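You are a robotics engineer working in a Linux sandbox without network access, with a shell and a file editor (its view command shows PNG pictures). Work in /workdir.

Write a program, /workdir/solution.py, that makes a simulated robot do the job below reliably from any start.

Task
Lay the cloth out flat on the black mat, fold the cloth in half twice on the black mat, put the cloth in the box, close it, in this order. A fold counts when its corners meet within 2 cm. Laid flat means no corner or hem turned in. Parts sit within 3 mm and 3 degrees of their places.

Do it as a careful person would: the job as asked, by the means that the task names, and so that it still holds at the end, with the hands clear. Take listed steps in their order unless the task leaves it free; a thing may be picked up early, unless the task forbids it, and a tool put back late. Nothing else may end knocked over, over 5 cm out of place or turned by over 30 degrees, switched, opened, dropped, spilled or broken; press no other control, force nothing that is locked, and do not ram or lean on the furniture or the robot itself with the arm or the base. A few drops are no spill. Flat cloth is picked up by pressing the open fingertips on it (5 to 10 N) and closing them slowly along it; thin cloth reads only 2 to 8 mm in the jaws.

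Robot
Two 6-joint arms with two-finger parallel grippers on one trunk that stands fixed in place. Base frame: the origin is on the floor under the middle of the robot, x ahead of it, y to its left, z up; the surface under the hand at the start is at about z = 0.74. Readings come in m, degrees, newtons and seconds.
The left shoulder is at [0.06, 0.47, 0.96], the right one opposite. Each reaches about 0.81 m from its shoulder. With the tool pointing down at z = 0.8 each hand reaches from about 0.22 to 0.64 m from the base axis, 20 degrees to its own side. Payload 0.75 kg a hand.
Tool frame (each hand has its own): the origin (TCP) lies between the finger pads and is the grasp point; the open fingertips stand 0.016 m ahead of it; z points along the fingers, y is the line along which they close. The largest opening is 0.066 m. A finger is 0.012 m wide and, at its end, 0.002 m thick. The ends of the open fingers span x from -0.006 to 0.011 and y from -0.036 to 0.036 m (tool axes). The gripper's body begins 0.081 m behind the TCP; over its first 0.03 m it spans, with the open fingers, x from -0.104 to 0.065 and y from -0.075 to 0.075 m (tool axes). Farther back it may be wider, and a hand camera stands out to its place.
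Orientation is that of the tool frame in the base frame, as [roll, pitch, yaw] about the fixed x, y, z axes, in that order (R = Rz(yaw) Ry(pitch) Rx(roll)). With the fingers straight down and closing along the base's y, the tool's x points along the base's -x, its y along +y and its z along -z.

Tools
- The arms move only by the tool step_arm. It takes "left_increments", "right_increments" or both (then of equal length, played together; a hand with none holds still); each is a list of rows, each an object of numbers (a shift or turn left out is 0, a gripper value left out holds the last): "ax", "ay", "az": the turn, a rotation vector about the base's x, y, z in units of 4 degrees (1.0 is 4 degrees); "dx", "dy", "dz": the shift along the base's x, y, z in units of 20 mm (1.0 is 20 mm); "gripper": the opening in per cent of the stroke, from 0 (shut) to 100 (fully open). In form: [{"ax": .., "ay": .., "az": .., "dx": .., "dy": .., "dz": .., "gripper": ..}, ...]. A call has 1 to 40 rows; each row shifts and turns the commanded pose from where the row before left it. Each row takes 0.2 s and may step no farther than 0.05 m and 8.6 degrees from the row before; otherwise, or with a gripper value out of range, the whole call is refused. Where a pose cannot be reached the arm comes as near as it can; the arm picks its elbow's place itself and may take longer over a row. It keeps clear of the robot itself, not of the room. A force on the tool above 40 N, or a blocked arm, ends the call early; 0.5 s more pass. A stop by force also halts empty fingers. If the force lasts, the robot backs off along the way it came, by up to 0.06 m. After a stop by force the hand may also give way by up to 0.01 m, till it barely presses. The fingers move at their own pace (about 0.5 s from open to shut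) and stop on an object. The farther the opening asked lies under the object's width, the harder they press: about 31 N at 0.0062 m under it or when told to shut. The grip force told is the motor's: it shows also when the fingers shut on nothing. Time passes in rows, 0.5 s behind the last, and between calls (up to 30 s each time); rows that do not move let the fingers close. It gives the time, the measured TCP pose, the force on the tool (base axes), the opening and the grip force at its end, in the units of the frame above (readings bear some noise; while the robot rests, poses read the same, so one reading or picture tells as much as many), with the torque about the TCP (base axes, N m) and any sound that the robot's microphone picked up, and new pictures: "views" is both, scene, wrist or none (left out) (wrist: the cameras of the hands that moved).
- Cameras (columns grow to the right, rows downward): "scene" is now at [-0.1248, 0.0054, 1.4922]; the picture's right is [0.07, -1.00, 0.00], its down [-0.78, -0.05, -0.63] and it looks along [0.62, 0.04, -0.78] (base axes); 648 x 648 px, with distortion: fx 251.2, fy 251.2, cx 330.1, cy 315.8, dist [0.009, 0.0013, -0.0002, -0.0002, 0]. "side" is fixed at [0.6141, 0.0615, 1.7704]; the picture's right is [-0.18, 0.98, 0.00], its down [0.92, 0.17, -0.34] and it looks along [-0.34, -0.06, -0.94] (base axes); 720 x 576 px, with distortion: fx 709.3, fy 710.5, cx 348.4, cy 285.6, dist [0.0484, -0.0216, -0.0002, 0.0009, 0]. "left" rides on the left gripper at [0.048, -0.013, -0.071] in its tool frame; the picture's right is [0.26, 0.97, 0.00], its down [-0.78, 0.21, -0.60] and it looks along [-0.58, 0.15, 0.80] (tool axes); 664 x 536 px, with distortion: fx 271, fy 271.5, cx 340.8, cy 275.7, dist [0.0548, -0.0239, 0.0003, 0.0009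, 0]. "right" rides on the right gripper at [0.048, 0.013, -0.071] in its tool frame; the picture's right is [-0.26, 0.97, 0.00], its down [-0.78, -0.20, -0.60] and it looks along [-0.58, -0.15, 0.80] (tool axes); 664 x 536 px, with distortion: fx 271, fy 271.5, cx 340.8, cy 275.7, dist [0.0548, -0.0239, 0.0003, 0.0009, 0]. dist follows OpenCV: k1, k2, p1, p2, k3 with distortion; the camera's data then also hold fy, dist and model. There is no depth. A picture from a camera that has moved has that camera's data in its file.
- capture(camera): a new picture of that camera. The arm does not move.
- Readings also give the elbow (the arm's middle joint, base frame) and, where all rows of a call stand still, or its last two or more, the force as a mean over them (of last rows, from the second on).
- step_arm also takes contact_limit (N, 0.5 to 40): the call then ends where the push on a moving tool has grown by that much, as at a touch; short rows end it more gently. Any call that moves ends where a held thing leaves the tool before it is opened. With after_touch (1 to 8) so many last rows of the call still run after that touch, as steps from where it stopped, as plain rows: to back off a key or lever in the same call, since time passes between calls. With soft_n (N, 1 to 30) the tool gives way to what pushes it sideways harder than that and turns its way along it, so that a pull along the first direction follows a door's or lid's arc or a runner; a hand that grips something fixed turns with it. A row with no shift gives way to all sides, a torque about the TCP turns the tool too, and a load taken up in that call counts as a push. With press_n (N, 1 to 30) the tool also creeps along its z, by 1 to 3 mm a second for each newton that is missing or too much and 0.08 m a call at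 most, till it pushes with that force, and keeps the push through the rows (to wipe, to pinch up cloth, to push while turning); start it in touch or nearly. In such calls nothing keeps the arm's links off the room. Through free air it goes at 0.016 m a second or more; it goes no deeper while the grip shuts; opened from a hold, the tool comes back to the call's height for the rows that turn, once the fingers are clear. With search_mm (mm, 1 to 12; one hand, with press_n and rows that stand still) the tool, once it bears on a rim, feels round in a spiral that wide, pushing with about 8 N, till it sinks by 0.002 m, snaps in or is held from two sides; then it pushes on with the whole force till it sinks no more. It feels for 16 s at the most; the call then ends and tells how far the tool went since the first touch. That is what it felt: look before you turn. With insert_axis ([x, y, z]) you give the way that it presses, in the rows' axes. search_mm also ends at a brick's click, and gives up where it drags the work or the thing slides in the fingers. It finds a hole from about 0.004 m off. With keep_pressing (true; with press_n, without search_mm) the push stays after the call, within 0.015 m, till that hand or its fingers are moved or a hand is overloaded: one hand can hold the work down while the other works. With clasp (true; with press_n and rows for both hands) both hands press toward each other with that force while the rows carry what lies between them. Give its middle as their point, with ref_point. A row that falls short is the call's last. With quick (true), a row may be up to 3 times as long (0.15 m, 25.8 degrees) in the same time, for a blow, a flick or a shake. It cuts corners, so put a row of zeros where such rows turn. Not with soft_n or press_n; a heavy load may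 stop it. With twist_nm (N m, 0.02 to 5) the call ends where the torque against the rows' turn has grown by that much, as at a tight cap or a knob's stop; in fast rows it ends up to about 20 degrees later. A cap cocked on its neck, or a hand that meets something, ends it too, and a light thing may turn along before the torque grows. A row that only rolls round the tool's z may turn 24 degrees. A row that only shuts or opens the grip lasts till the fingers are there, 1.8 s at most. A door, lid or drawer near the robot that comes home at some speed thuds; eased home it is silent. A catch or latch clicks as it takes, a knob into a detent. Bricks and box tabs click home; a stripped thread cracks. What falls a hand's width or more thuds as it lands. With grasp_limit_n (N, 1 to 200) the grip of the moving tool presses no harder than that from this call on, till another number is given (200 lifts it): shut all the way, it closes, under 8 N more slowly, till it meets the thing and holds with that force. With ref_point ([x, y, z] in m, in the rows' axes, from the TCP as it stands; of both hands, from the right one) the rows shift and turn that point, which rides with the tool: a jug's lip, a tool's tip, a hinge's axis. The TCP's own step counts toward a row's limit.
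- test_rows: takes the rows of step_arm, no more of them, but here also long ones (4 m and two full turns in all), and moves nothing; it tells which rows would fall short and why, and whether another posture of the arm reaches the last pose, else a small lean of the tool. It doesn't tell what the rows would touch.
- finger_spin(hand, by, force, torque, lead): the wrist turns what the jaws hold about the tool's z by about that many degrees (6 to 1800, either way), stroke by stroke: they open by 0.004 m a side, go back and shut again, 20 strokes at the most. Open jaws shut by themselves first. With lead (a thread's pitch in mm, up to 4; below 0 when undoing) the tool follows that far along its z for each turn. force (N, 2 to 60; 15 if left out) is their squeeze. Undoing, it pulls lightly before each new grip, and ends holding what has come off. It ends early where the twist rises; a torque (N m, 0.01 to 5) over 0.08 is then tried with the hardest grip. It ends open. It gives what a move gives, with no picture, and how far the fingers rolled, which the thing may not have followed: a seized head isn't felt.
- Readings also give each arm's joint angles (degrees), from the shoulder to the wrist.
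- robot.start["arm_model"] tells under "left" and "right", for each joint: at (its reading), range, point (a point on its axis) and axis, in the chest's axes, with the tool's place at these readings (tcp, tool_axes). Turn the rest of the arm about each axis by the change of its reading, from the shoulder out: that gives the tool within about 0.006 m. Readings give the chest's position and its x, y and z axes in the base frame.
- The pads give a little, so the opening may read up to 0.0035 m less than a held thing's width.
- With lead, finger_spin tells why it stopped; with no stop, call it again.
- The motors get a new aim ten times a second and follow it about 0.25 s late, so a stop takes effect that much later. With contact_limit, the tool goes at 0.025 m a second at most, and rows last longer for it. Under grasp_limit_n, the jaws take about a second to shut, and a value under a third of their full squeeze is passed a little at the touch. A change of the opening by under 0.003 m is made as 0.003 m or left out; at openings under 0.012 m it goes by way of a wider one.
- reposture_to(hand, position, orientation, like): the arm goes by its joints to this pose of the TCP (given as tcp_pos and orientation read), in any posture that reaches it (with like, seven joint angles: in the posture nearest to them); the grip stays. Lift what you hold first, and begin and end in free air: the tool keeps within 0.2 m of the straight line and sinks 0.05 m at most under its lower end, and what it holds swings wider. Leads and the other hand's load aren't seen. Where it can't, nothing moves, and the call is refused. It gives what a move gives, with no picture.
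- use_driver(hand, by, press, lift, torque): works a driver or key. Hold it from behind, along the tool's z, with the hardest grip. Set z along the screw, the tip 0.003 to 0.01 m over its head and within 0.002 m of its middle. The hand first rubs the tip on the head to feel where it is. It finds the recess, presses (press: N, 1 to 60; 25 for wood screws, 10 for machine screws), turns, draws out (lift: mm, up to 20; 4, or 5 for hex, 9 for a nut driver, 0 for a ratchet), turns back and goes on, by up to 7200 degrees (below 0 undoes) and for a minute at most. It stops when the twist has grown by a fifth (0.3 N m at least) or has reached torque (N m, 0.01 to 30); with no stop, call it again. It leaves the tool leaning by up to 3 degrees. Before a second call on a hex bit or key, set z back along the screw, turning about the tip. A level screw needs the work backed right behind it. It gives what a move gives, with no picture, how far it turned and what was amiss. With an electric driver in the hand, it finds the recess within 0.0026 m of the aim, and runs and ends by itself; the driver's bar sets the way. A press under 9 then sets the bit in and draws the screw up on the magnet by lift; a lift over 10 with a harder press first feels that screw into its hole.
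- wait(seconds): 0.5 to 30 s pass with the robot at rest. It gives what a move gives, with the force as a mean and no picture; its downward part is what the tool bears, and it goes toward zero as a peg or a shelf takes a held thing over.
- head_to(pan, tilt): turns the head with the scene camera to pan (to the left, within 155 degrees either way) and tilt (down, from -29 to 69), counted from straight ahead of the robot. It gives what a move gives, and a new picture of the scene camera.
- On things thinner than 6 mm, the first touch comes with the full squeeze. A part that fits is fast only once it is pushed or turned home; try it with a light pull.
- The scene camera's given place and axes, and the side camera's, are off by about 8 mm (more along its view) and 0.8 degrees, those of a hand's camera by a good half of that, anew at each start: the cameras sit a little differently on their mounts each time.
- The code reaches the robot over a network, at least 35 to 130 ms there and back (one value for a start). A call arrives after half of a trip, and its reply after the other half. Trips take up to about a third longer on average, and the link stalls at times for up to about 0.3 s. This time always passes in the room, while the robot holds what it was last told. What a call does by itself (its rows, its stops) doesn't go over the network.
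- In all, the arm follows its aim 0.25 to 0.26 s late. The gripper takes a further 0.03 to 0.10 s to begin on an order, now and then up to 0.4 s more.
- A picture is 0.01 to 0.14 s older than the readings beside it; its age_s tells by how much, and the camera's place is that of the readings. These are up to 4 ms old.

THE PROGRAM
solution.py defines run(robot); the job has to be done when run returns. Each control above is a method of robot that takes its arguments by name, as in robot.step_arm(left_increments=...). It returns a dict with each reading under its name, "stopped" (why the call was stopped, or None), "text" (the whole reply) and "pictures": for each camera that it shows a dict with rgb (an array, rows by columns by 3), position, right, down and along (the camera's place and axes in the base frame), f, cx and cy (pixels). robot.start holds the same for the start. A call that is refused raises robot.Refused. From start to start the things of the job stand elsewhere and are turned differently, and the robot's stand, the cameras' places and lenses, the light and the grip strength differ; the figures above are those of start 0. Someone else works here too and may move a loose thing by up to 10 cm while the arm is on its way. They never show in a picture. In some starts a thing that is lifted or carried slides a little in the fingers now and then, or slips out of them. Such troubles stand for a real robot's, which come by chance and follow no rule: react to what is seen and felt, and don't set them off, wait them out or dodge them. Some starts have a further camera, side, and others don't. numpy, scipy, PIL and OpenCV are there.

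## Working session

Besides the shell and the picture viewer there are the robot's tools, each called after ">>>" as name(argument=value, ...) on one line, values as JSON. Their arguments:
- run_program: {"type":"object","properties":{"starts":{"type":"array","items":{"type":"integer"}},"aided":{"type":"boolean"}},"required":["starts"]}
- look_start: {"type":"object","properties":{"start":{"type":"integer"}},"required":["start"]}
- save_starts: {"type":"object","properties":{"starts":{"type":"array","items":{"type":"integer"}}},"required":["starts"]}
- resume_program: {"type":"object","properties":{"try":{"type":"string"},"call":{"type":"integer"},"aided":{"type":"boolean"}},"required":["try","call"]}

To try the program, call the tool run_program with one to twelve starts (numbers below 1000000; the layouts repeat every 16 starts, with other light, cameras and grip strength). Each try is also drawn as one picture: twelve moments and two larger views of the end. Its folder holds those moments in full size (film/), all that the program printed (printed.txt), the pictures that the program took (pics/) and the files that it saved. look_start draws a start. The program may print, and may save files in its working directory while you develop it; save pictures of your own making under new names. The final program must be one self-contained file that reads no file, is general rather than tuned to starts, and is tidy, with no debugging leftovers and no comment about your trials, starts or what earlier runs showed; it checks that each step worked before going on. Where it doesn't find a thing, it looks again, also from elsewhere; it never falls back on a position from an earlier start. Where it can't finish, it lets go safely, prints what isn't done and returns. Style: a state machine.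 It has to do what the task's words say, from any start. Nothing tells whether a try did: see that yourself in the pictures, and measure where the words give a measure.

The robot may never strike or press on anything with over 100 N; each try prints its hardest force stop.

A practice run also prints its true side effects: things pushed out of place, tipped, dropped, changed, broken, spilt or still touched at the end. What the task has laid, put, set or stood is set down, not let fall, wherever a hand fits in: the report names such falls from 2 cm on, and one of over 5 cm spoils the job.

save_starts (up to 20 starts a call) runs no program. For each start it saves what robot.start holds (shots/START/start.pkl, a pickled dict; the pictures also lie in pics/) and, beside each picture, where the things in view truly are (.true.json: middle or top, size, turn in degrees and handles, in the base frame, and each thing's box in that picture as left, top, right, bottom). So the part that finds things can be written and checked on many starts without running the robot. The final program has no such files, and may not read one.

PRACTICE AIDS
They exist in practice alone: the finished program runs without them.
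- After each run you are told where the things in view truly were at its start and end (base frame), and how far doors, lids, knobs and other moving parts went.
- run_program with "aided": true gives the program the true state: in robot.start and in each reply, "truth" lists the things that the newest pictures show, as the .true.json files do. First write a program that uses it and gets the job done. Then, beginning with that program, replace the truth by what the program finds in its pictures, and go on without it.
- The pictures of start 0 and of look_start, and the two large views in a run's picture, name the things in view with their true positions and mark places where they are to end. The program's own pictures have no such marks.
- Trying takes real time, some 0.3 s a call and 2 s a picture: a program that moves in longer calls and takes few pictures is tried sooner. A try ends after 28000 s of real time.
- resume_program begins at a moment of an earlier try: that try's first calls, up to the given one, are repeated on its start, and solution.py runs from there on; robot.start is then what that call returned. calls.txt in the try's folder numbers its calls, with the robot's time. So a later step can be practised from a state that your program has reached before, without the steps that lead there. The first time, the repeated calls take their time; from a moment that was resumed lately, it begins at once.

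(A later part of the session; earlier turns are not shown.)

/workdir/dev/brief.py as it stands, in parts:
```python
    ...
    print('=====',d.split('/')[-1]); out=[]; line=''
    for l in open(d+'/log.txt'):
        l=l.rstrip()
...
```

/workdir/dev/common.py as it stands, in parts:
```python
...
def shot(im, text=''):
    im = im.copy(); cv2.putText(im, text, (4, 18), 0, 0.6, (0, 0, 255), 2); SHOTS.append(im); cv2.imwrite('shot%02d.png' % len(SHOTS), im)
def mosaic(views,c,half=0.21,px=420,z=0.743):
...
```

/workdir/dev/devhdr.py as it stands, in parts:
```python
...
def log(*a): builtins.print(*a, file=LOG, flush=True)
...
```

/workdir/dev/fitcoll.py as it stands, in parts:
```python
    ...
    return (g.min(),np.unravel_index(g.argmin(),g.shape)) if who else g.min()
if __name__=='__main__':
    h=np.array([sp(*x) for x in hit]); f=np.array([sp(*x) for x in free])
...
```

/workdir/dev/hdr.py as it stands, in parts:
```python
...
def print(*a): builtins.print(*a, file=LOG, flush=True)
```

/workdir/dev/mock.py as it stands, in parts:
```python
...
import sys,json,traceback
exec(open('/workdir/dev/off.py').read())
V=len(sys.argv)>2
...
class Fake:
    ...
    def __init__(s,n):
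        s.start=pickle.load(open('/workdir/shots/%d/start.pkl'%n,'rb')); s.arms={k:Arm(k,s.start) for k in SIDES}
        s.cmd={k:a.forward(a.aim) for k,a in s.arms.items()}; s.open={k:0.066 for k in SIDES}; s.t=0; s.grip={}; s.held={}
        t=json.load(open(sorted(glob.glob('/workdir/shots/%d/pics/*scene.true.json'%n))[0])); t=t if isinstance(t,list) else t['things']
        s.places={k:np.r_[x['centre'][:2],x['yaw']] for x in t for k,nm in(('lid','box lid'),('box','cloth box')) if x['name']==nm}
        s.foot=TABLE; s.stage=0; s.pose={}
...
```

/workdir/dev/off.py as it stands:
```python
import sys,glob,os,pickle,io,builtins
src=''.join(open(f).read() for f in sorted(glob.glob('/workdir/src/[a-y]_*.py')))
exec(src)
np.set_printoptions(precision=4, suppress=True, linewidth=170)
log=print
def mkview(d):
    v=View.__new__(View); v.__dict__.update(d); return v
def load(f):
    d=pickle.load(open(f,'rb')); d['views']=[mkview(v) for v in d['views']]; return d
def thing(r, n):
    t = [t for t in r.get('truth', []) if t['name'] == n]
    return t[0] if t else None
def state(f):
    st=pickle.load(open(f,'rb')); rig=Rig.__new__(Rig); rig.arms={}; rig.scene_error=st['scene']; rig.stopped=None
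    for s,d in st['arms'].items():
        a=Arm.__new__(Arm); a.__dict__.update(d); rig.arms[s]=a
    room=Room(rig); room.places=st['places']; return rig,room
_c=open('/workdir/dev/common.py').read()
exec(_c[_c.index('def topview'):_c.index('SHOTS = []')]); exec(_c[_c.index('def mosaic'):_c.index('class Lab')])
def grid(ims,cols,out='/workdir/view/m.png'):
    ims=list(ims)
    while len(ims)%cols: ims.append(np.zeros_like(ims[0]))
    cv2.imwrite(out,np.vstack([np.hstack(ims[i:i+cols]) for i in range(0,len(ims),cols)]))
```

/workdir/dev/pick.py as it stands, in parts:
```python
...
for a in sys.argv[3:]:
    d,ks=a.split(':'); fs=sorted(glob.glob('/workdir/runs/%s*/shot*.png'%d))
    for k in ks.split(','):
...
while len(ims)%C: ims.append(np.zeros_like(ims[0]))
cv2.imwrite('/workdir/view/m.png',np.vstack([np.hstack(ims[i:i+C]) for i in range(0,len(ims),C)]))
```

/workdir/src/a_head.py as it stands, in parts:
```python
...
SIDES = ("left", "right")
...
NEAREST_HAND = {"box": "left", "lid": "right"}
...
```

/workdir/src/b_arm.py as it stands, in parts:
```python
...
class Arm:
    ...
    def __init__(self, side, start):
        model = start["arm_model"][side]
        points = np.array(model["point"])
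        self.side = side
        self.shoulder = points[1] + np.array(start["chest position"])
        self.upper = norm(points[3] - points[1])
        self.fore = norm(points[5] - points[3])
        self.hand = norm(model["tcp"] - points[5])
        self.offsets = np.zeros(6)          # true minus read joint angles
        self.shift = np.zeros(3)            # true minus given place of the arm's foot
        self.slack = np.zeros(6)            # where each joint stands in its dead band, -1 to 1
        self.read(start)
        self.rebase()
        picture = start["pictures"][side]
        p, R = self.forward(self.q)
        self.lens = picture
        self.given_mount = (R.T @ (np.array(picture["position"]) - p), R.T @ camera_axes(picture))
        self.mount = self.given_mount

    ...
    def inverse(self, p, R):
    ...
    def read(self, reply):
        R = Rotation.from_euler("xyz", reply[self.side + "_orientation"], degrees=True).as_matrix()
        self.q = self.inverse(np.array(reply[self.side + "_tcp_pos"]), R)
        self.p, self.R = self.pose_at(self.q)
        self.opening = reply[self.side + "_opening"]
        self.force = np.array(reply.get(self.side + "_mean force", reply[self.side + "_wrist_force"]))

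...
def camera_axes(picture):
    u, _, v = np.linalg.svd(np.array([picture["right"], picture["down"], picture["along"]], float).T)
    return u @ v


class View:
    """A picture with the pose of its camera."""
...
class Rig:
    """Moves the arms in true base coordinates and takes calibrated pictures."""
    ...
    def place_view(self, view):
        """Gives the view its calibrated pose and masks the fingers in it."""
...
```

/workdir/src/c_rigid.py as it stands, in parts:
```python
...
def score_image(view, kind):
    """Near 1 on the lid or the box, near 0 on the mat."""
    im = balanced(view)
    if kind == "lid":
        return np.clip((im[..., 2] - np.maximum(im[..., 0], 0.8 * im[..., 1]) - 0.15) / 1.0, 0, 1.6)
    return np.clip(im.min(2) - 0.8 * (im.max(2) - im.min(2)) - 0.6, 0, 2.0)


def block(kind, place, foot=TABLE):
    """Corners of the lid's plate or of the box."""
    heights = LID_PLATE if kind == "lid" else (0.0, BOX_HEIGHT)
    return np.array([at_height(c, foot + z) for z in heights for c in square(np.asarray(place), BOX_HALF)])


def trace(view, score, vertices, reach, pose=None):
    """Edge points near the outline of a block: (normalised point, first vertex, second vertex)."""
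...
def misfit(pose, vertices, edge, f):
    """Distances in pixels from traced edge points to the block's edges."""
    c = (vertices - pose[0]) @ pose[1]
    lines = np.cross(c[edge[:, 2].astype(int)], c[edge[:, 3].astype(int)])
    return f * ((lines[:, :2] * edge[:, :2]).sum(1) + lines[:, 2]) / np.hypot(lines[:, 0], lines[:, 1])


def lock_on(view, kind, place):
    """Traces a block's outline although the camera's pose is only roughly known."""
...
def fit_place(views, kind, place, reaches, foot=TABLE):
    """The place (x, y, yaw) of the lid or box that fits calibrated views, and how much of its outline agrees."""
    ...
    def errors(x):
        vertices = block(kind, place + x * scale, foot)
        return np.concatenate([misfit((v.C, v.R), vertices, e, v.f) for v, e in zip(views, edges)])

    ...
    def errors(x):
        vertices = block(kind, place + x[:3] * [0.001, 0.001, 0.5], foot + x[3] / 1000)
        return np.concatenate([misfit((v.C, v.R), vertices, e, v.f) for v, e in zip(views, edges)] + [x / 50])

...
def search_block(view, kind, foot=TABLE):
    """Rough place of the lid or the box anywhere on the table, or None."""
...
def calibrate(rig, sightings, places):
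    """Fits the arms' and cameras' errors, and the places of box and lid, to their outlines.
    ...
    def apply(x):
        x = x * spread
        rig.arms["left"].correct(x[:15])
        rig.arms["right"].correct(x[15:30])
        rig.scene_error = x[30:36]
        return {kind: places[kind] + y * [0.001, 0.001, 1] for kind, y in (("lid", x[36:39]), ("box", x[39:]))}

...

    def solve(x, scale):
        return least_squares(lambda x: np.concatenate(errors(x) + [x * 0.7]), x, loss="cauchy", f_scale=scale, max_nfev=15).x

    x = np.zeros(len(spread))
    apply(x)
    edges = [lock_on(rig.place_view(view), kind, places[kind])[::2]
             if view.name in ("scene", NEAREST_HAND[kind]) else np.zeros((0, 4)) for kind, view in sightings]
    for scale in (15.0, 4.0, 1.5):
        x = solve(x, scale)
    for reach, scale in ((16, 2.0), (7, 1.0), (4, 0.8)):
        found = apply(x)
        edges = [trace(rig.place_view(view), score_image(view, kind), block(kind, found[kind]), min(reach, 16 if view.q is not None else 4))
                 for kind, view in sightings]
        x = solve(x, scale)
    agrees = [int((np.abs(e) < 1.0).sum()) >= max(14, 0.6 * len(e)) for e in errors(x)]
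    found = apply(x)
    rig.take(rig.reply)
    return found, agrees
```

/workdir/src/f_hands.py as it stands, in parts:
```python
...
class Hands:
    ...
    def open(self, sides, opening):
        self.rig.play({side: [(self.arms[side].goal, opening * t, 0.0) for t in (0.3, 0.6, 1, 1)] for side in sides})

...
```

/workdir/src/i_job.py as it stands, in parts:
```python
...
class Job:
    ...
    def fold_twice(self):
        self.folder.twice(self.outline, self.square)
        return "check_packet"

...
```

```bash
cd /workdir && cat > dev/replay.py <<'P'
exec(open('/workdir/dev/off.py').read())
import json
def replay(run, n):
    start = pickle.load(open('/workdir/shots/%d/start.pkl' % n, 'rb'))
    class Rb: pass
    rb = Rb(); rb.start = start; rig = Rig(rb); views = {}
    for f in sorted(glob.glob('/workdir/runs/%s/pics/*.json' % run)):
        k, name = os.path.basename(f)[:-5].split('_')
        if 'true' in name or name == 'side' or int(k) == 0 or int(k) > 130: continue
        pic = json.load(open(f)); pic['rgb'] = cv2.imread(f[:-4] + 'png')[..., ::-1].copy()
        if name in SIDES:
            a = rig.arms[name]; R = camera_axes(pic) @ a.given_mount[1].T; p = np.array(pic['position']) - R @ a.given_mount[0]
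            v = View(name, pic, a.inverse(p, R), 0.0)
        else: v = View(name, pic)
        views[int(k)] = rig.place_view(v)
    return rig, views
if __name__ == '__main__':
    rig, V = replay('085_start67', 67); print({k: v.name[0] for k, v in V.items()})
    places = {k: fit_place([V[5]], k, search_block(V[5], k), (8, 4))[0] for k in ('lid', 'box')}; print(places)
    S = [('lid', V[5]), ('box', V[5])] + [('box' if v.name == 'left' else 'lid', v) for k, v in V.items() if 6 < k < 26] + [('lid' if v.name == 'left' else 'box', v) for k, v in V.items() if 26 < k < 44]
    found, ag = calibrate(rig, S, places); print(found, np.array(ag) * 1)
    for a in rig.arms.values(): print(a.offsets, a.shift)
    for kind, v in S + [('box', v) for k, v in V.items() if 66 < k < 100 and v.name == 'left']:
        rig.place_view(v); e = trace(v, score_image(v, kind), block(kind, found[kind]), 7); m = misfit((v.C, v.R), block(kind, found[kind]), e, v.f)
        print(v.name, kind, len(e), 'med %.2f' % np.median(np.abs(m)), [round(float(np.median(m[e[:, 2] == a])), 1) for a in np.unique(e[:, 2])], None if v.q is None else v.q.round(0))
P
python3 dev/replay.py
```

```text
{1: 's', 3: 's', 4: 's', 5: 's', 7: 'l', 8: 'r', 10: 'l', 11: 'r', 14: 'l', 15: 'r', 17: 'l', 18: 'r', 21: 'l', 22: 'r', 24: 'l', 25: 'r', 29: 'l', 32: 'l', 34: 'l', 38: 'r', 41: 'r', 43: 'r', 46: 's', 48: 'r', 51: 'r', 65: 's', 67: 'l', 70: 'l', 72: 's', 74: 'l', 77: 'l', 79: 's', 81: 'l', 84: 'l', 86: 's', 88: 'l', 91: 'l', 93: 's', 95: 'l', 97: 'l', 100: 's', 102: 'l', 104: 'l', 107: 's', 109: 'l', 111: 'l', 114: 's', 116: 'l', 118: 'l', 121: 's', 123: 'l', 125: 'l', 127: 's', 129: 'l'}
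{'lid': array([ 0.4796, -0.3532, 83.0411]), 'box': array([0.4213, 0.3118, 1.6653])}
{'lid': array([ 0.4851, -0.3567, 83.5353]), 'box': array([0.4197, 0.3119, 2.2246])} [1 1 1 1 1 1 1 1 1 1 1 1 1 1 1 1 1 1 1 1]
[ 0.568  -0.068  -0.3042 -0.5459  2.3524 -4.0526] [ 0.0049  0.0019 -0.0027]
[-0.1823  0.0803 -0.1091  1.74   -1.4823  3.3012] [-0.0014 -0.0007  0.0035]
scene lid 96 med 0.39 [-0.5, -0.3, -0.4, -0.3] None
scene box 48 med 0.11 [-0.0, -0.0] None
left box 48 med 0.13 [-0.0, 0.0] [-24. -43. 128.   1.  61.  -1.]
right lid 72 med 0.19 [-0.1, -0.3, -0.2] [ 16. -34. 124.  -1.  55.   1.]
left box 49 med 0.16 [-0.1, -0.4, -0.2] [-26. -10. 111.  -0.  59.  64.]
right lid 63 med 0.13 [0.2, 0.1, -0.1] [ 17.  -2. 104.   0.  58. -65.]
left box 57 med 0.23 [-0.2, -0.5, -0.1, -0.1] [-25.  34.  62.  -0.  92.  41.]
right lid 60 med 0.11 [-0.2, -0.2, 0.1, 0.0] [ 17.  44.  46.  -0.  98. -40.]
left box 67 med 0.17 [-0.0, -0.0, -0.4, -0.3] [-23.  12.  80.  -0.  83. -20.]
right lid 75 med 0.13 [-0.1, -0.1, -0.1, -0.1] [15. 20. 70. -0. 85. 20.]
left box 42 med 0.23 [-0.2, -0.1, -0.2] [-21.  -9. 114.   0.  56. -70.]
right lid 70 med 0.20 [-0.0, -0.1, 0.1, -0.3] [ 13.  -2. 106.  -0.  55.  70.]
left box 46 med 0.25 [-0.4, -0.2, 0.0] [-23.  13.  98.  -0.  60.  -1.]
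right lid 63 med 0.05 [0.0, 0.0, -0.0] [15. 20. 89. -0. 62.  0.]
left lid 91 med 0.13 [0.1, 0.2, 0.0, 0.0] [-63.  64.  27.  -1.  42.   1.]
left lid 96 med 0.20 [1.4, -0.2, -0.1, -0.0] [-64.  68.  28.  -0.  33.  51.]
left lid 66 med 0.16 [-0.3, 0.0, -0.3] [-62.  67.  30.   2.  32. -52.]
right box 48 med 0.72 [-0.8, -0.7] [65. 59. 28. -0. 54.  0.]
right box 36 med 0.12 [-0.1, 0.1] [64. 57. 39. -0. 39. 50.]
right box 70 med 0.33 [-0.1, -0.2, -0.4] [ 66.  59.  36.   1.  41. -51.]
left box 53 med 0.25 [-0.2, -0.9, 0.1, 0.2] [-23.  23.  80.   0.  74.  44.]
left box 47 med 0.18 [0.1, 0.2, -0.2] [-18.  24.  85.  -0.  69. -26.]
left box 53 med 0.15 [-0.1, -0.8, 0.0, 0.2] [-24.  23.  79.  -0.  75.  54.]
left box 45 med 0.13 [-0.0, -0.1, -0.2] [-19.  24.  84.   0.  68. -16.]
left box 50 med 0.17 [-0.0, -1.2, -0.3, 0.3] [-24.  22.  81.  -0.  74.  65.]
left box 46 med 0.14 [-0.2, -0.1, -0.1] [-20.  25.  82.   0.  70.  -6.]
left box 45 med 0.14 [-0.1, -0.1, 0.2] [-24.  22.  82.   0.  73.  74.]
left box 43 med 0.32 [-0.2, -0.4, 0.1] [-20.  25.  82.  -0.  70.   4.]
left box 53 med 0.13 [-0.2, -0.1, -0.1, -0.2] [-23.  23.  79.  -0.  75.  43.]
left box 48 med 0.12 [-0.0, -0.1, -0.2] [-18.  24.  84.  -0.  69. -25.]
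```

```bash
cd /workdir && cat > dev/t_cal2.py <<'P'
__name__ = 'x'
exec(open('/workdir/dev/replay.py').read())
import time
rig, V = replay('085_start67', 67)
places = {k: fit_place([V[i]], k, search_block(V[i], k), (8, 4))[0] for k, i in (('lid', 4), ('box', 3))}; print(places)
S = [('box', V[5]), ('lid', V[5])] + [('box' if v.name == 'left' else 'lid', v) for k, v in V.items() if 6 < k < 26] + [('lid' if v.name == 'left' else 'box', v) for k, v in V.items() if 26 < k < 44]
rnd = np.random.default_rng(0)
for trial in range(7):
    pl = {k: p + (trial > 0) * rnd.normal(0, [0.003, 0.003, 0.5]) for k, p in places.items()}; t0 = time.time()
    found, ag = calibrate(rig, S, pl); meds = []
    for kind, v in S + [('box', V[67]), ('box', V[70])]:
        rig.place_view(v); e = trace(v, score_image(v, kind), block(kind, found[kind]), 7); m = misfit((v.C, v.R), block(kind, found[kind]), e, v.f); meds.append(np.median(np.abs(m)) if len(m) else 9)
    print(found['box'], ''.join(str(int(a)) for a in ag), rig.arms['left'].offsets.round(1), np.round(meds, 1), '%.0fs' % (time.time() - t0))
P
python3 dev/t_cal2.py
```

```text
{'lid': array([ 0.4796, -0.3532, 83.0347]), 'box': array([0.4213, 0.3118, 1.654 ])}
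[0.4226 0.3101 2.1339] 11111111111101000111 [ -6.1  13.4   0.1  -1.7   1.2 -11.8] [0.1 0.4 0.4 0.2 1.  0.1 0.3 0.1 1.  0.1 0.5 0.2 1.1 0.1 0.5 9.  0.9 0.7 0.1 0.2 1.3 2.1] 8s
[0.4156 0.3163 2.6349] 11111101011101100111 [-10.2  -9.1   9.8  11.3  -0.8 -20.9] [0.1 0.4 0.7 0.2 0.5 0.1 1.6 0.1 2.4 0.1 0.3 0.2 1.1 0.1 0.6 3.9 2.5 0.7 0.1 0.2 1.9 1.9] 8s
[0.4159 0.3162 2.5739] 11110101011101100111 [-10.2  -9.2  10.   11.2  -1.1 -20.6] [0.1 0.4 1.2 0.2 0.6 0.1 1.6 0.1 2.4 0.1 0.3 0.2 1.8 0.1 1.7 3.3 3.8 0.7 0.1 0.2 9.  2.4] 7s
[0.4198 0.3118 2.2468] 11111111111111111111 [ 0.6 -0.1 -0.3 -0.6  2.3 -4.1] [0.1 0.4 0.1 0.2 0.1 0.1 0.2 0.1 0.2 0.1 0.2 0.2 0.2 0.1 0.1 0.2 0.2 0.7 0.1 0.3 0.3 0.2] 7s
[0.4161 0.316  2.5855] 11111101011101100111 [-10.1  -9.1   9.9  11.4  -1.1 -21. ] [0.1 0.4 0.5 0.2 0.4 0.1 1.8 0.1 2.5 0.1 0.3 0.2 1.  0.1 0.8 3.4 3.  0.7 0.1 0.2 0.7 1.8] 7s
[0.4226 0.31   2.1284] 11111111111101000111 [ -6.2  13.3   0.1  -1.4   1.1 -12.1] [0.1 0.4 0.4 0.2 0.8 0.1 0.3 0.1 0.9 0.1 0.5 0.2 1.2 0.1 0.5 9.  1.2 0.7 0.1 0.2 1.5 2. ] 7s
[0.4198 0.3118 2.244 ] 11111111111111111111 [ 0.6 -0.1 -0.3 -0.6  2.3 -4.1] [0.1 0.4 0.1 0.2 0.1 0.1 0.2 0.1 0.2 0.1 0.2 0.2 0.2 0.1 0.1 0.2 0.2 0.7 0.1 0.3 0.3 0.2] 6s
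```

>>> save_starts(starts=[64,66,68,69,70,74,75,76,78,79,48,50,52,55])

```text
shots/64: start.pkl, pics/000_scene.true.json, pics/000_right.true.json, pics/000_left.true.json, pics/000_side.true.json
shots/66: start.pkl, pics/000_scene.true.json, pics/000_right.true.json, pics/000_left.true.json, pics/000_side.true.json
shots/68: start.pkl, pics/000_scene.true.json, pics/000_right.true.json, pics/000_left.true.json, pics/000_side.true.json
shots/69: start.pkl, pics/000_scene.true.json, pics/000_right.true.json, pics/000_left.true.json, pics/000_side.true.json
shots/70: start.pkl, pics/000_scene.true.json, pics/000_right.true.json, pics/000_left.true.json, pics/000_side.true.json
shots/74: start.pkl, pics/000_scene.true.json, pics/000_right.true.json, pics/000_left.true.json, pics/000_side.true.json
shots/75: start.pkl, pics/000_scene.true.json, pics/000_right.true.json, pics/000_left.true.json, pics/000_side.true.json
shots/76: start.pkl, pics/000_scene.true.json, pics/000_right.true.json, pics/000_left.true.json, pics/000_side.true.json
shots/78: start.pkl, pics/000_scene.true.json, pics/000_right.true.json, pics/000_left.true.json, pics/000_side.true.json
shots/79: start.pkl, pics/000_scene.true.json, pics/000_right.true.json, pics/000_left.true.json, pics/000_side.true.json
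shots/48: start.pkl, pics/000_scene.true.json, pics/000_right.true.json, pics/000_left.true.json, pics/000_side.true.json
shots/50: start.pkl, pics/000_scene.true.json, pics/000_right.true.json, pics/000_left.true.json, pics/000_side.true.json
shots/52: start.pkl, pics/000_scene.true.json, pics/000_right.true.json, pics/000_left.true.json, pics/000_side.true.json
shots/55: start.pkl, pics/000_scene.true.json, pics/000_right.true.json, pics/000_left.true.json, pics/000_side.true.json
```

```bash
cd /workdir && python3 - <<'P'
s = open('src/c_rigid.py').read()
old = s[s.index('    def solve(x, scale):'):s.index('    agrees = [')]
new = '''    def solve(x, scale):
        def softened(x):
            misfits = np.concatenate(errors(x)) / scale
            return np.r_[np.sign(misfits) * np.sqrt(np.log1p(misfits ** 2)), x]

        return least_squares(softened, x, max_nfev=12).x

    x = np.zeros(len(spread))
    for scales in ((15.0, 5.0), (8.0, 2.0)):
        found = apply(x)
        edges = [lock_on(rig.place_view(view), kind, found[kind])[::2]
                 if view.name in ("scene", NEAREST_HAND[kind]) else np.zeros((0, 4)) for kind, view in sightings]
        for scale in scales:
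            x = solve(x, scale)
    for reach, scale in ((16, 2.0), (7, 1.0), (4, 0.8)):
        found = apply(x)
        edges = [trace(rig.place_view(view), score_image(view, kind), block(kind, found[kind]), min(reach, 16 if view.q is not None else 4))
                 for kind, view in sightings]
        x = solve(x, scale)
'''
s = s.replace(old, new)
open('src/c_rigid.py', 'w').write(s)
P
python3 dev/t_cal2.py
```

```text
{'lid': array([ 0.4796, -0.3532, 83.0347]), 'box': array([0.4213, 0.3118, 1.654 ])}
[0.4192 0.312  2.2469] 11111111111111111111 [ 0.6 -0.1 -0.3 -0.5  2.3 -3.9] [0.1 0.4 0.1 0.2 0.2 0.1 0.2 0.1 0.2 0.1 0.2 0.2 0.3 0.1 0.1 0.2 0.2 0.7 0.1 0.3 0.3 0.2] 8s
[0.4192 0.312  2.2493] 11111111111111111111 [ 0.6 -0.1 -0.3 -0.5  2.3 -3.9] [0.1 0.4 0.1 0.2 0.2 0.1 0.2 0.1 0.2 0.1 0.2 0.2 0.3 0.1 0.1 0.2 0.2 0.7 0.1 0.3 0.3 0.2] 8s
[0.4192 0.312  2.2439] 11111111111111111111 [ 0.6 -0.1 -0.3 -0.5  2.3 -3.9] [0.1 0.4 0.1 0.2 0.2 0.1 0.2 0.1 0.2 0.1 0.2 0.2 0.3 0.1 0.1 0.2 0.2 0.7 0.1 0.3 0.3 0.2] 8s
[0.4192 0.312  2.2468] 11111111111111111111 [ 0.6 -0.1 -0.3 -0.5  2.3 -3.9] [0.1 0.4 0.1 0.2 0.2 0.1 0.2 0.1 0.2 0.1 0.2 0.2 0.3 0.1 0.1 0.2 0.2 0.7 0.1 0.3 0.3 0.2] 8s
[0.4192 0.312  2.2479] 11111111111111111111 [ 0.6 -0.1 -0.3 -0.5  2.3 -3.9] [0.1 0.4 0.1 0.2 0.2 0.1 0.2 0.1 0.2 0.1 0.2 0.2 0.3 0.1 0.1 0.2 0.2 0.7 0.1 0.3 0.3 0.2] 8s
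[0.4192 0.312  2.2455] 11111111111111111111 [ 0.6 -0.1 -0.3 -0.5  2.3 -3.9] [0.1 0.4 0.1 0.2 0.2 0.1 0.2 0.1 0.2 0.1 0.2 0.2 0.3 0.1 0.1 0.2 0.2 0.7 0.1 0.3 0.3 0.2] 7s
[0.4192 0.312  2.2446] 11111111111111111111 [ 0.6 -0.1 -0.3 -0.5  2.3 -3.9] [0.1 0.4 0.1 0.2 0.2 0.1 0.2 0.1 0.2 0.1 0.2 0.2 0.3 0.1 0.1 0.2 0.2 0.7 0.1 0.3 0.3 0.2] 8s
```

```bash
cd /workdir && cat > dev/t_cal3.py <<'P'
__name__ = 'x'
exec(open('/workdir/dev/replay.py').read())
import json
for d in sorted(glob.glob('/workdir/runs/085*')) + ['/workdir/runs/079_start%d' % n for n in (48, 50, 52, 55)]:
    n = int(d.split('start')[1]); rig, V = replay(d.split('/')[-1], n); ks = sorted(V)
    first = next(i for i, k in enumerate(ks) if V[k].name != 'scene'); last = next(i for i in range(first, len(ks)) if V[ks[i]].name == 'scene')
    sc = V[ks[first - 1]]; hv = [V[k] for k in ks[first:last]]
    places = {k: fit_place([sc], k, search_block(sc, k), (8, 4))[0] for k in ('lid', 'box')}
    S = [('box', sc), ('lid', sc)] + [(('box' if v.name == 'left' else 'lid') if i < len(hv) - 6 else ('lid' if v.name == 'left' else 'box'), v) for i, v in enumerate(hv)]
    found, ag = calibrate(rig, S, places)
    t = json.load(open('/workdir/shots/%d/pics/000_scene.true.json' % n)); t = t if isinstance(t, list) else t['things']
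    T = {k: np.array(x['centre'][:2]) for x in t for k, nm in (('lid', 'box lid'), ('box', 'cloth box')) if x['name'] == nm}
    old = [l for l in open(d + '/log.txt') if l.startswith('SURVEY')][0]
    print(n, ''.join(str(int(a)) for a in ag), {k: ((found[k][:2] - T[k]) * 1000).round(1) for k in T}, [a.offsets.round(1) for a in rig.arms.values()], old[old.rindex('['):].replace(' ', '').strip(), flush=True)
P
(python3 dev/t_cal3.py > /tmp/cal3.txt 2>&1 &)
for s in 64 68 69 70 74 75 76 78; do echo "== $s"; awk '/== fold_twice/,/== check_stowed/' runs/085_start$s/log.txt | grep -E "TRUTH (first|held|hang|laid|taken|way|in)|FEEL" | grep -v FEEL | sed -E 's/ t=[0-9]+ open//; s/sides \[[0-9, ]*\]//; s/array//g; s/0\.//g' | cut -c1-220 | head -7; done
```

```text
== 64
TRUTH first 49 top 768  max 285 [[317, 091, 751], [307, -191, 741], [311, -194, 741], [315, 086, 751]]
TRUTH held 48 top 762  max 280 [[316, 092, 749], [306, -186, 741], [308, -188, 742], [315, 09, 75]]
TRUTH hang [0042, 0019] 08 top 94  max 33 [[581, 069, 775], [565, 074, 77], [56, 07, 775], [592, 068, 782]]
TRUTH laid [0044, 0019] [([ 52, -24, -82]), ([ 26,  13, -96])] 26 top 773  max 14 [[457, 071, 754], [457, 073, 745], [45, 073, 742], [453, 072, 755]]
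TRUTH taken 0027 23 top 79  max 8 [[448, 071, 748], [449, 069, 744], [445, 069, 742], [443, 073, 748]]
TRUTH way 0027 11 top 1.002  max 36 [[561, 533, 819], [55, 517, 802], [53, 528, 802], [551, 539, 824]]
TRUTH in 0027 21 top 791  max 25 [[493, 439, 759], [497, 436, 746], [485, 457, 752], [486, 446, 753]]
== 68
TRUTH first 48 top 775  max 281 [[313, 093, 742], [306, -183, 753], [3, -188, 747], [314, 092, 741]]
TRUTH held 47 top 765  max 275 [[308, 086, 742], [304, -177, 753], [3, -188, 748], [311, 087, 741]]
TRUTH hang [0037, 0024] 08 top 929  max 37 [[572, 051, 775], [547, 077, 78], [566, 08, 764], [57, 052, 766]]
TRUTH laid [0037, 0027] [([ 5 , -26, -82]), ([ 27,  16, -95])] 26 top 771  max 33 [[454, 05, 75], [442, 079, 741], [456, 077, 743], [459, 052, 747]]
== 69
TRUTH first 47 top 778  max 280 [[3, 091, 745], [305, 072, 751], [306, -189, 748], [305, -183, 748]]
TRUTH held 45 top 779  max 249 [[289, 073, 745], [293, 058, 751], [293, -169, 742], [304, -175, 75]]
TRUTH hang [0036, 0024] 08 top 941  max 29 [[547, 078, 772], [565, 077, 787], [54, 068, 784], [541, 065, 775]]
TRUTH laid [0036, 0024] [([ 5 , -28, -82]), ([ 25,  17, -95])] 25 top 779  max 26 [[448, 089, 744], [431, 087, 753], [424, 078, 742], [445, 069, 741]]
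TRUTH taken 0074 25 top 783  max 28 [[443, 084, 742], [423, 081, 753], [42, 077, 741], [44, 063, 741]]
TRUTH way 0072 11 top 1.0  max 32 [[62, 402, 801], [624, 412, 814], [615, 394, 808], [607, 386, 822]]
TRUTH in 0072 24 top 792  max 41 [[521, 396, 749], [509, 411, 754], [498, 389, 747], [495, 374, 745]]
== 70
TRUTH first 48 top 767  max 277 [[304, 087, 742], [31, -19, 756], [31, -185, 759], [307, 084, 748]]
TRUTH held 46 top 773  max 268 [[304, 087, 744], [308, -181, 757], [292, -16, 757], [298, 066, 751]]
TRUTH hang [0035, 0005] 07 top 939  max 45 [[575, 077, 772], [551, 072, 772], [537, 088, 793], [579, 086, 793]]
TRUTH laid [0035, 0005] [([ 52, -26, -81]), ([ 28,  12, -95])] 25 top 78  max 33 [[448, 087, 752], [447, 079, 741], [425, 094, 741], [423, 094, 757]]
TRUTH taken 0022 25 top 774  max 28 [[444, 082, 751], [443, 078, 741], [421, 094, 741], [419, 083, 755]]
TRUTH way 0022 13 top 994  max 104 [[425, 583, 814], [443, 529, 764], [412, 559, 784], [401, 598, 83]]
TRUTH in 0022 23 top 789  max 71 [[413, 471, 754], [453, 482, 766], [389, 478, 745], [385, 466, 756]]
== 74
TRUTH first 48 top 769  max 277 [[315, 093, 741], [312, -184, 749], [305, -184, 751], [321, 086, 754]]
TRUTH held 47 top 76  max 277 [[315, 093, 741], [311, -184, 748], [303, -184, 75], [321, 089, 755]]
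TRUTH hang [006, 0024] 07 top 934  max 47 [[571, 058, 768], [56, 067, 77], [544, 079, 775], [584, 055, 78]]
TRUTH laid [0058, 0024] [([ 51, -28, -81]), ([ 27,  14, -95])] 26 top 772  max 32 [[459, 052, 752], [452, 063, 741], [451, 075, 742], [446, 053, 765]]
TRUTH taken 0032 24 top 786  max 39 [[456, 044, 749], [45, 061, 741], [446, 072, 742], [434, 038, 758]]
TRUTH way 0031 09 top 1.009  max 70 [[582, 521, 833], [552, 527, 819], [53, 524, 812], [58, 538, 859]]
TRUTH in 0031 2 top 797  max 61 [[5, 425, 745], [477, 452, 745], [459, 47, 746], [48, 421, 764]]
== 75
TRUTH first 47 top 766  max 278 [[297, 084, 747], [308, -194, 741], [303, -189, 746], [301, 081, 749]]
TRUTH held 47 top 766  max 280 [[297, 084, 747], [307, -194, 741], [305, -196, 748], [298, 08, 749]]
TRUTH hang [0031, 0014] 07 top 93  max 37 [[567, 074, 759], [561, 066, 758], [54, 077, 767], [577, 077, 77]]
TRUTH laid [0031, 0014] [([ 52, -18, -84]), ([ 25,  17, -95])] 26 top 767  max 17 [[459, 076, 748], [459, 068, 744], [449, 079, 741], [45, 08, 753]]
TRUTH taken 0029 23 top 787  max 16 [[456, 073, 748], [455, 064, 744], [446, 077, 741], [447, 076, 751]]
TRUTH way 0029 12 top 1.007  max 43 [[438, 638, 846], [443, 626, 847], [429, 602, 829], [428, 636, 856]]
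TRUTH in 0029 22 top 791  max 29 [[434, 486, 749], [439, 475, 745], [413, 487, 745], [428, 482, 753]]
== 76
TRUTH first 48 top 769  max 277 [[305, -187, 744], [312, 09, 746], [308, 086, 746], [318, -182, 762]]
TRUTH held 48 top 767  max 276 [[305, -187, 744], [313, 089, 747], [296, 064, 741], [317, -179, 763]]
TRUTH hang [0038, 0019] 09 top 949  max 40 [[526, 09, 794], [55, 076, 793], [544, 088, 812], [523, 055, 805]]
TRUTH laid [0034, 0019] [([ 5 , -29, -82]), ([ 27,  18, -95])] 23 top 786  max 28 [[446, 089, 741], [448, 066, 751], [43, 086, 743], [445, 067, 741]]
TRUTH taken 003 21 top 799  max 32 [[44, 082, 741], [441, 059, 751], [42, 082, 743], [438, 061, 741]]
TRUTH way 003 12 top 1.012  max 87 [[477, 548, 817], [512, 539, 845], [462, 595, 856], [447, 517, 821]]
TRUTH in 003 18 top 805  max 74 [[439, 452, 745], [476, 425, 752], [415, 453, 745], [409, 395, 748]]
== 78
TRUTH first 47 top 768  max 278 [[297, 086, 75], [31, -182, 749], [306, -187, 746], [305, 091, 748]]
TRUTH held 48 top 768  max 277 [[298, 087, 752], [31, -182, 75], [306, -187, 746], [304, 09, 747]]
TRUTH hang [0031, 0026] 07 top 937  max 24 [[57, 07, 775], [548, 065, 774], [554, 072, 765], [571, 066, 769]]
TRUTH laid [0031, 0026] [([ 51, -27, -82]), ([ 29,  11, -95])] 25 top 771  max 22 [[439, 07, 757], [435, 075, 741], [444, 072, 744], [444, 066, 759]]
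TRUTH taken 0032 23 top 794  max 23 [[428, 064, 759], [433, 073, 741], [44, 07, 746], [428, 054, 753]]
TRUTH way 0032 12 top 1.002  max 63 [[571, 489, 838], [523, 48, 798], [548, 494, 821], [56, 486, 841]]
TRUTH in 0032 18 top 803  max 38 [[465, 416, 751], [428, 412, 745], [438, 424, 745], [455, 405, 754]]
```

```bash
cd /workdir && cat dev/pick.py; cat > dev/stage.py <<'P'
# stage.py RUN W "tag tag ..." : the shots of the first fold_twice..box of each start, by position in that stretch
import sys, glob, re, cv2, numpy as np
run, W, tags = sys.argv[1], int(sys.argv[2]), sys.argv[3].split()
rows = []
for d in sorted(glob.glob('/workdir/runs/%s*' % run)):
    if len(sys.argv) > 4 and d.split('start')[1] not in sys.argv[4].split(): continue
    try: names = [l.rstrip('\n') for l in open(d + '/shots.txt')]
    except FileNotFoundError: continue
    row = []; at = next((i for i, n in enumerate(names) if 'layers' in n), None) if tags[0][0] != '^' else 0
    if at is None: continue
    for t in tags:
        i = next((i for i in range(at, len(names)) if t.lstrip('^') in names[i]), None)
        im = np.zeros((W, W, 3), np.uint8) if i is None else cv2.resize(cv2.imread(d + '/shot%02d.png' % (i + 1)), (W, W), interpolation=cv2.INTER_AREA)
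        if i is not None: at = i
        row.append(cv2.putText(im, d.split('start')[1], (4, W - 6), 0, 0.6, (255, 255, 255), 2))
    rows.append(np.hstack(row))
cv2.imwrite('/workdir/view/m.png', np.vstack(rows))
P
sed -i "s|SHOTS.append(im); cv2.imwrite|SHOTS.append(im); builtins.print(text, file=open('shots.txt', 'a')); cv2.imwrite|" dev/common.py
python3 - <<'P'
# rebuild shots.txt for run 085 from the logs
import glob, re
for d in glob.glob('/workdir/runs/085*'):
    names = []; st = ''
    for l in open(d + '/log.txt'):
        if l.startswith('=='): st = l.split()[1]
        elif l.startswith('TRUTH look'): names.append('look ' + st)
        elif l.startswith('CORNERS'): names.append('corners')
        elif l.startswith('TRUTH hang'): names.append('hang')
        elif l.startswith('  LAYERS'): names.append('layers')
        elif l.startswith('  SHUT'): names += ['first', 'again', 'back']
        elif l.startswith('  CREST'): names.append('crest')
        elif l.startswith('  HEMS'): names.append('held')
        elif l.startswith('TRUTH taken'): names.append('taken')
        elif l.startswith('TRUTH way'): names.append('way')
        elif l.startswith('TRUTH box'): names.append('box')
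    print(d[-2:], len(names), len(glob.glob(d + '/shot*.png')), end=' | ')
    open(d + '/shots.txt', 'w').write('\n'.join(names) + '\n')
P
python3 dev/stage.py 085 245 "again crest held hang packet taken way box"
```

```text
"""pick.py W COLS NAMES... : NAMES like 074_start32:12,13"""
import sys,cv2,numpy as np,glob
W=int(sys.argv[1]); C=int(sys.argv[2]); ims=[]
for a in sys.argv[3:]:
    d,ks=a.split(':'); fs=sorted(glob.glob('/workdir/runs/%s*/shot*.png'%d))
    for k in ks.split(','):
        im=cv2.resize(cv2.imread(fs[int(k)-1] if int(k)>0 else fs[int(k)]),(W,W),interpolation=cv2.INTER_AREA); cv2.putText(im,d[-2:]+':'+k,(3,W-6),0,0.5,(255,255,255),1); ims.append(im)
while len(ims)%C: ims.append(np.zeros_like(ims[0]))
cv2.imwrite('/workdir/view/m.png',np.vstack([np.hstack(ims[i:i+C]) for i in range(0,len(ims),C)]))
66 26 26 | 65 0 0 | 70 24 24 | 64 24 24 | 75 28 28 | 68 24 24 | 76 28 28 | 67 0 0 | 79 23 23 | 69 25 25 | 78 27 27 | 74 24 24 | 
```

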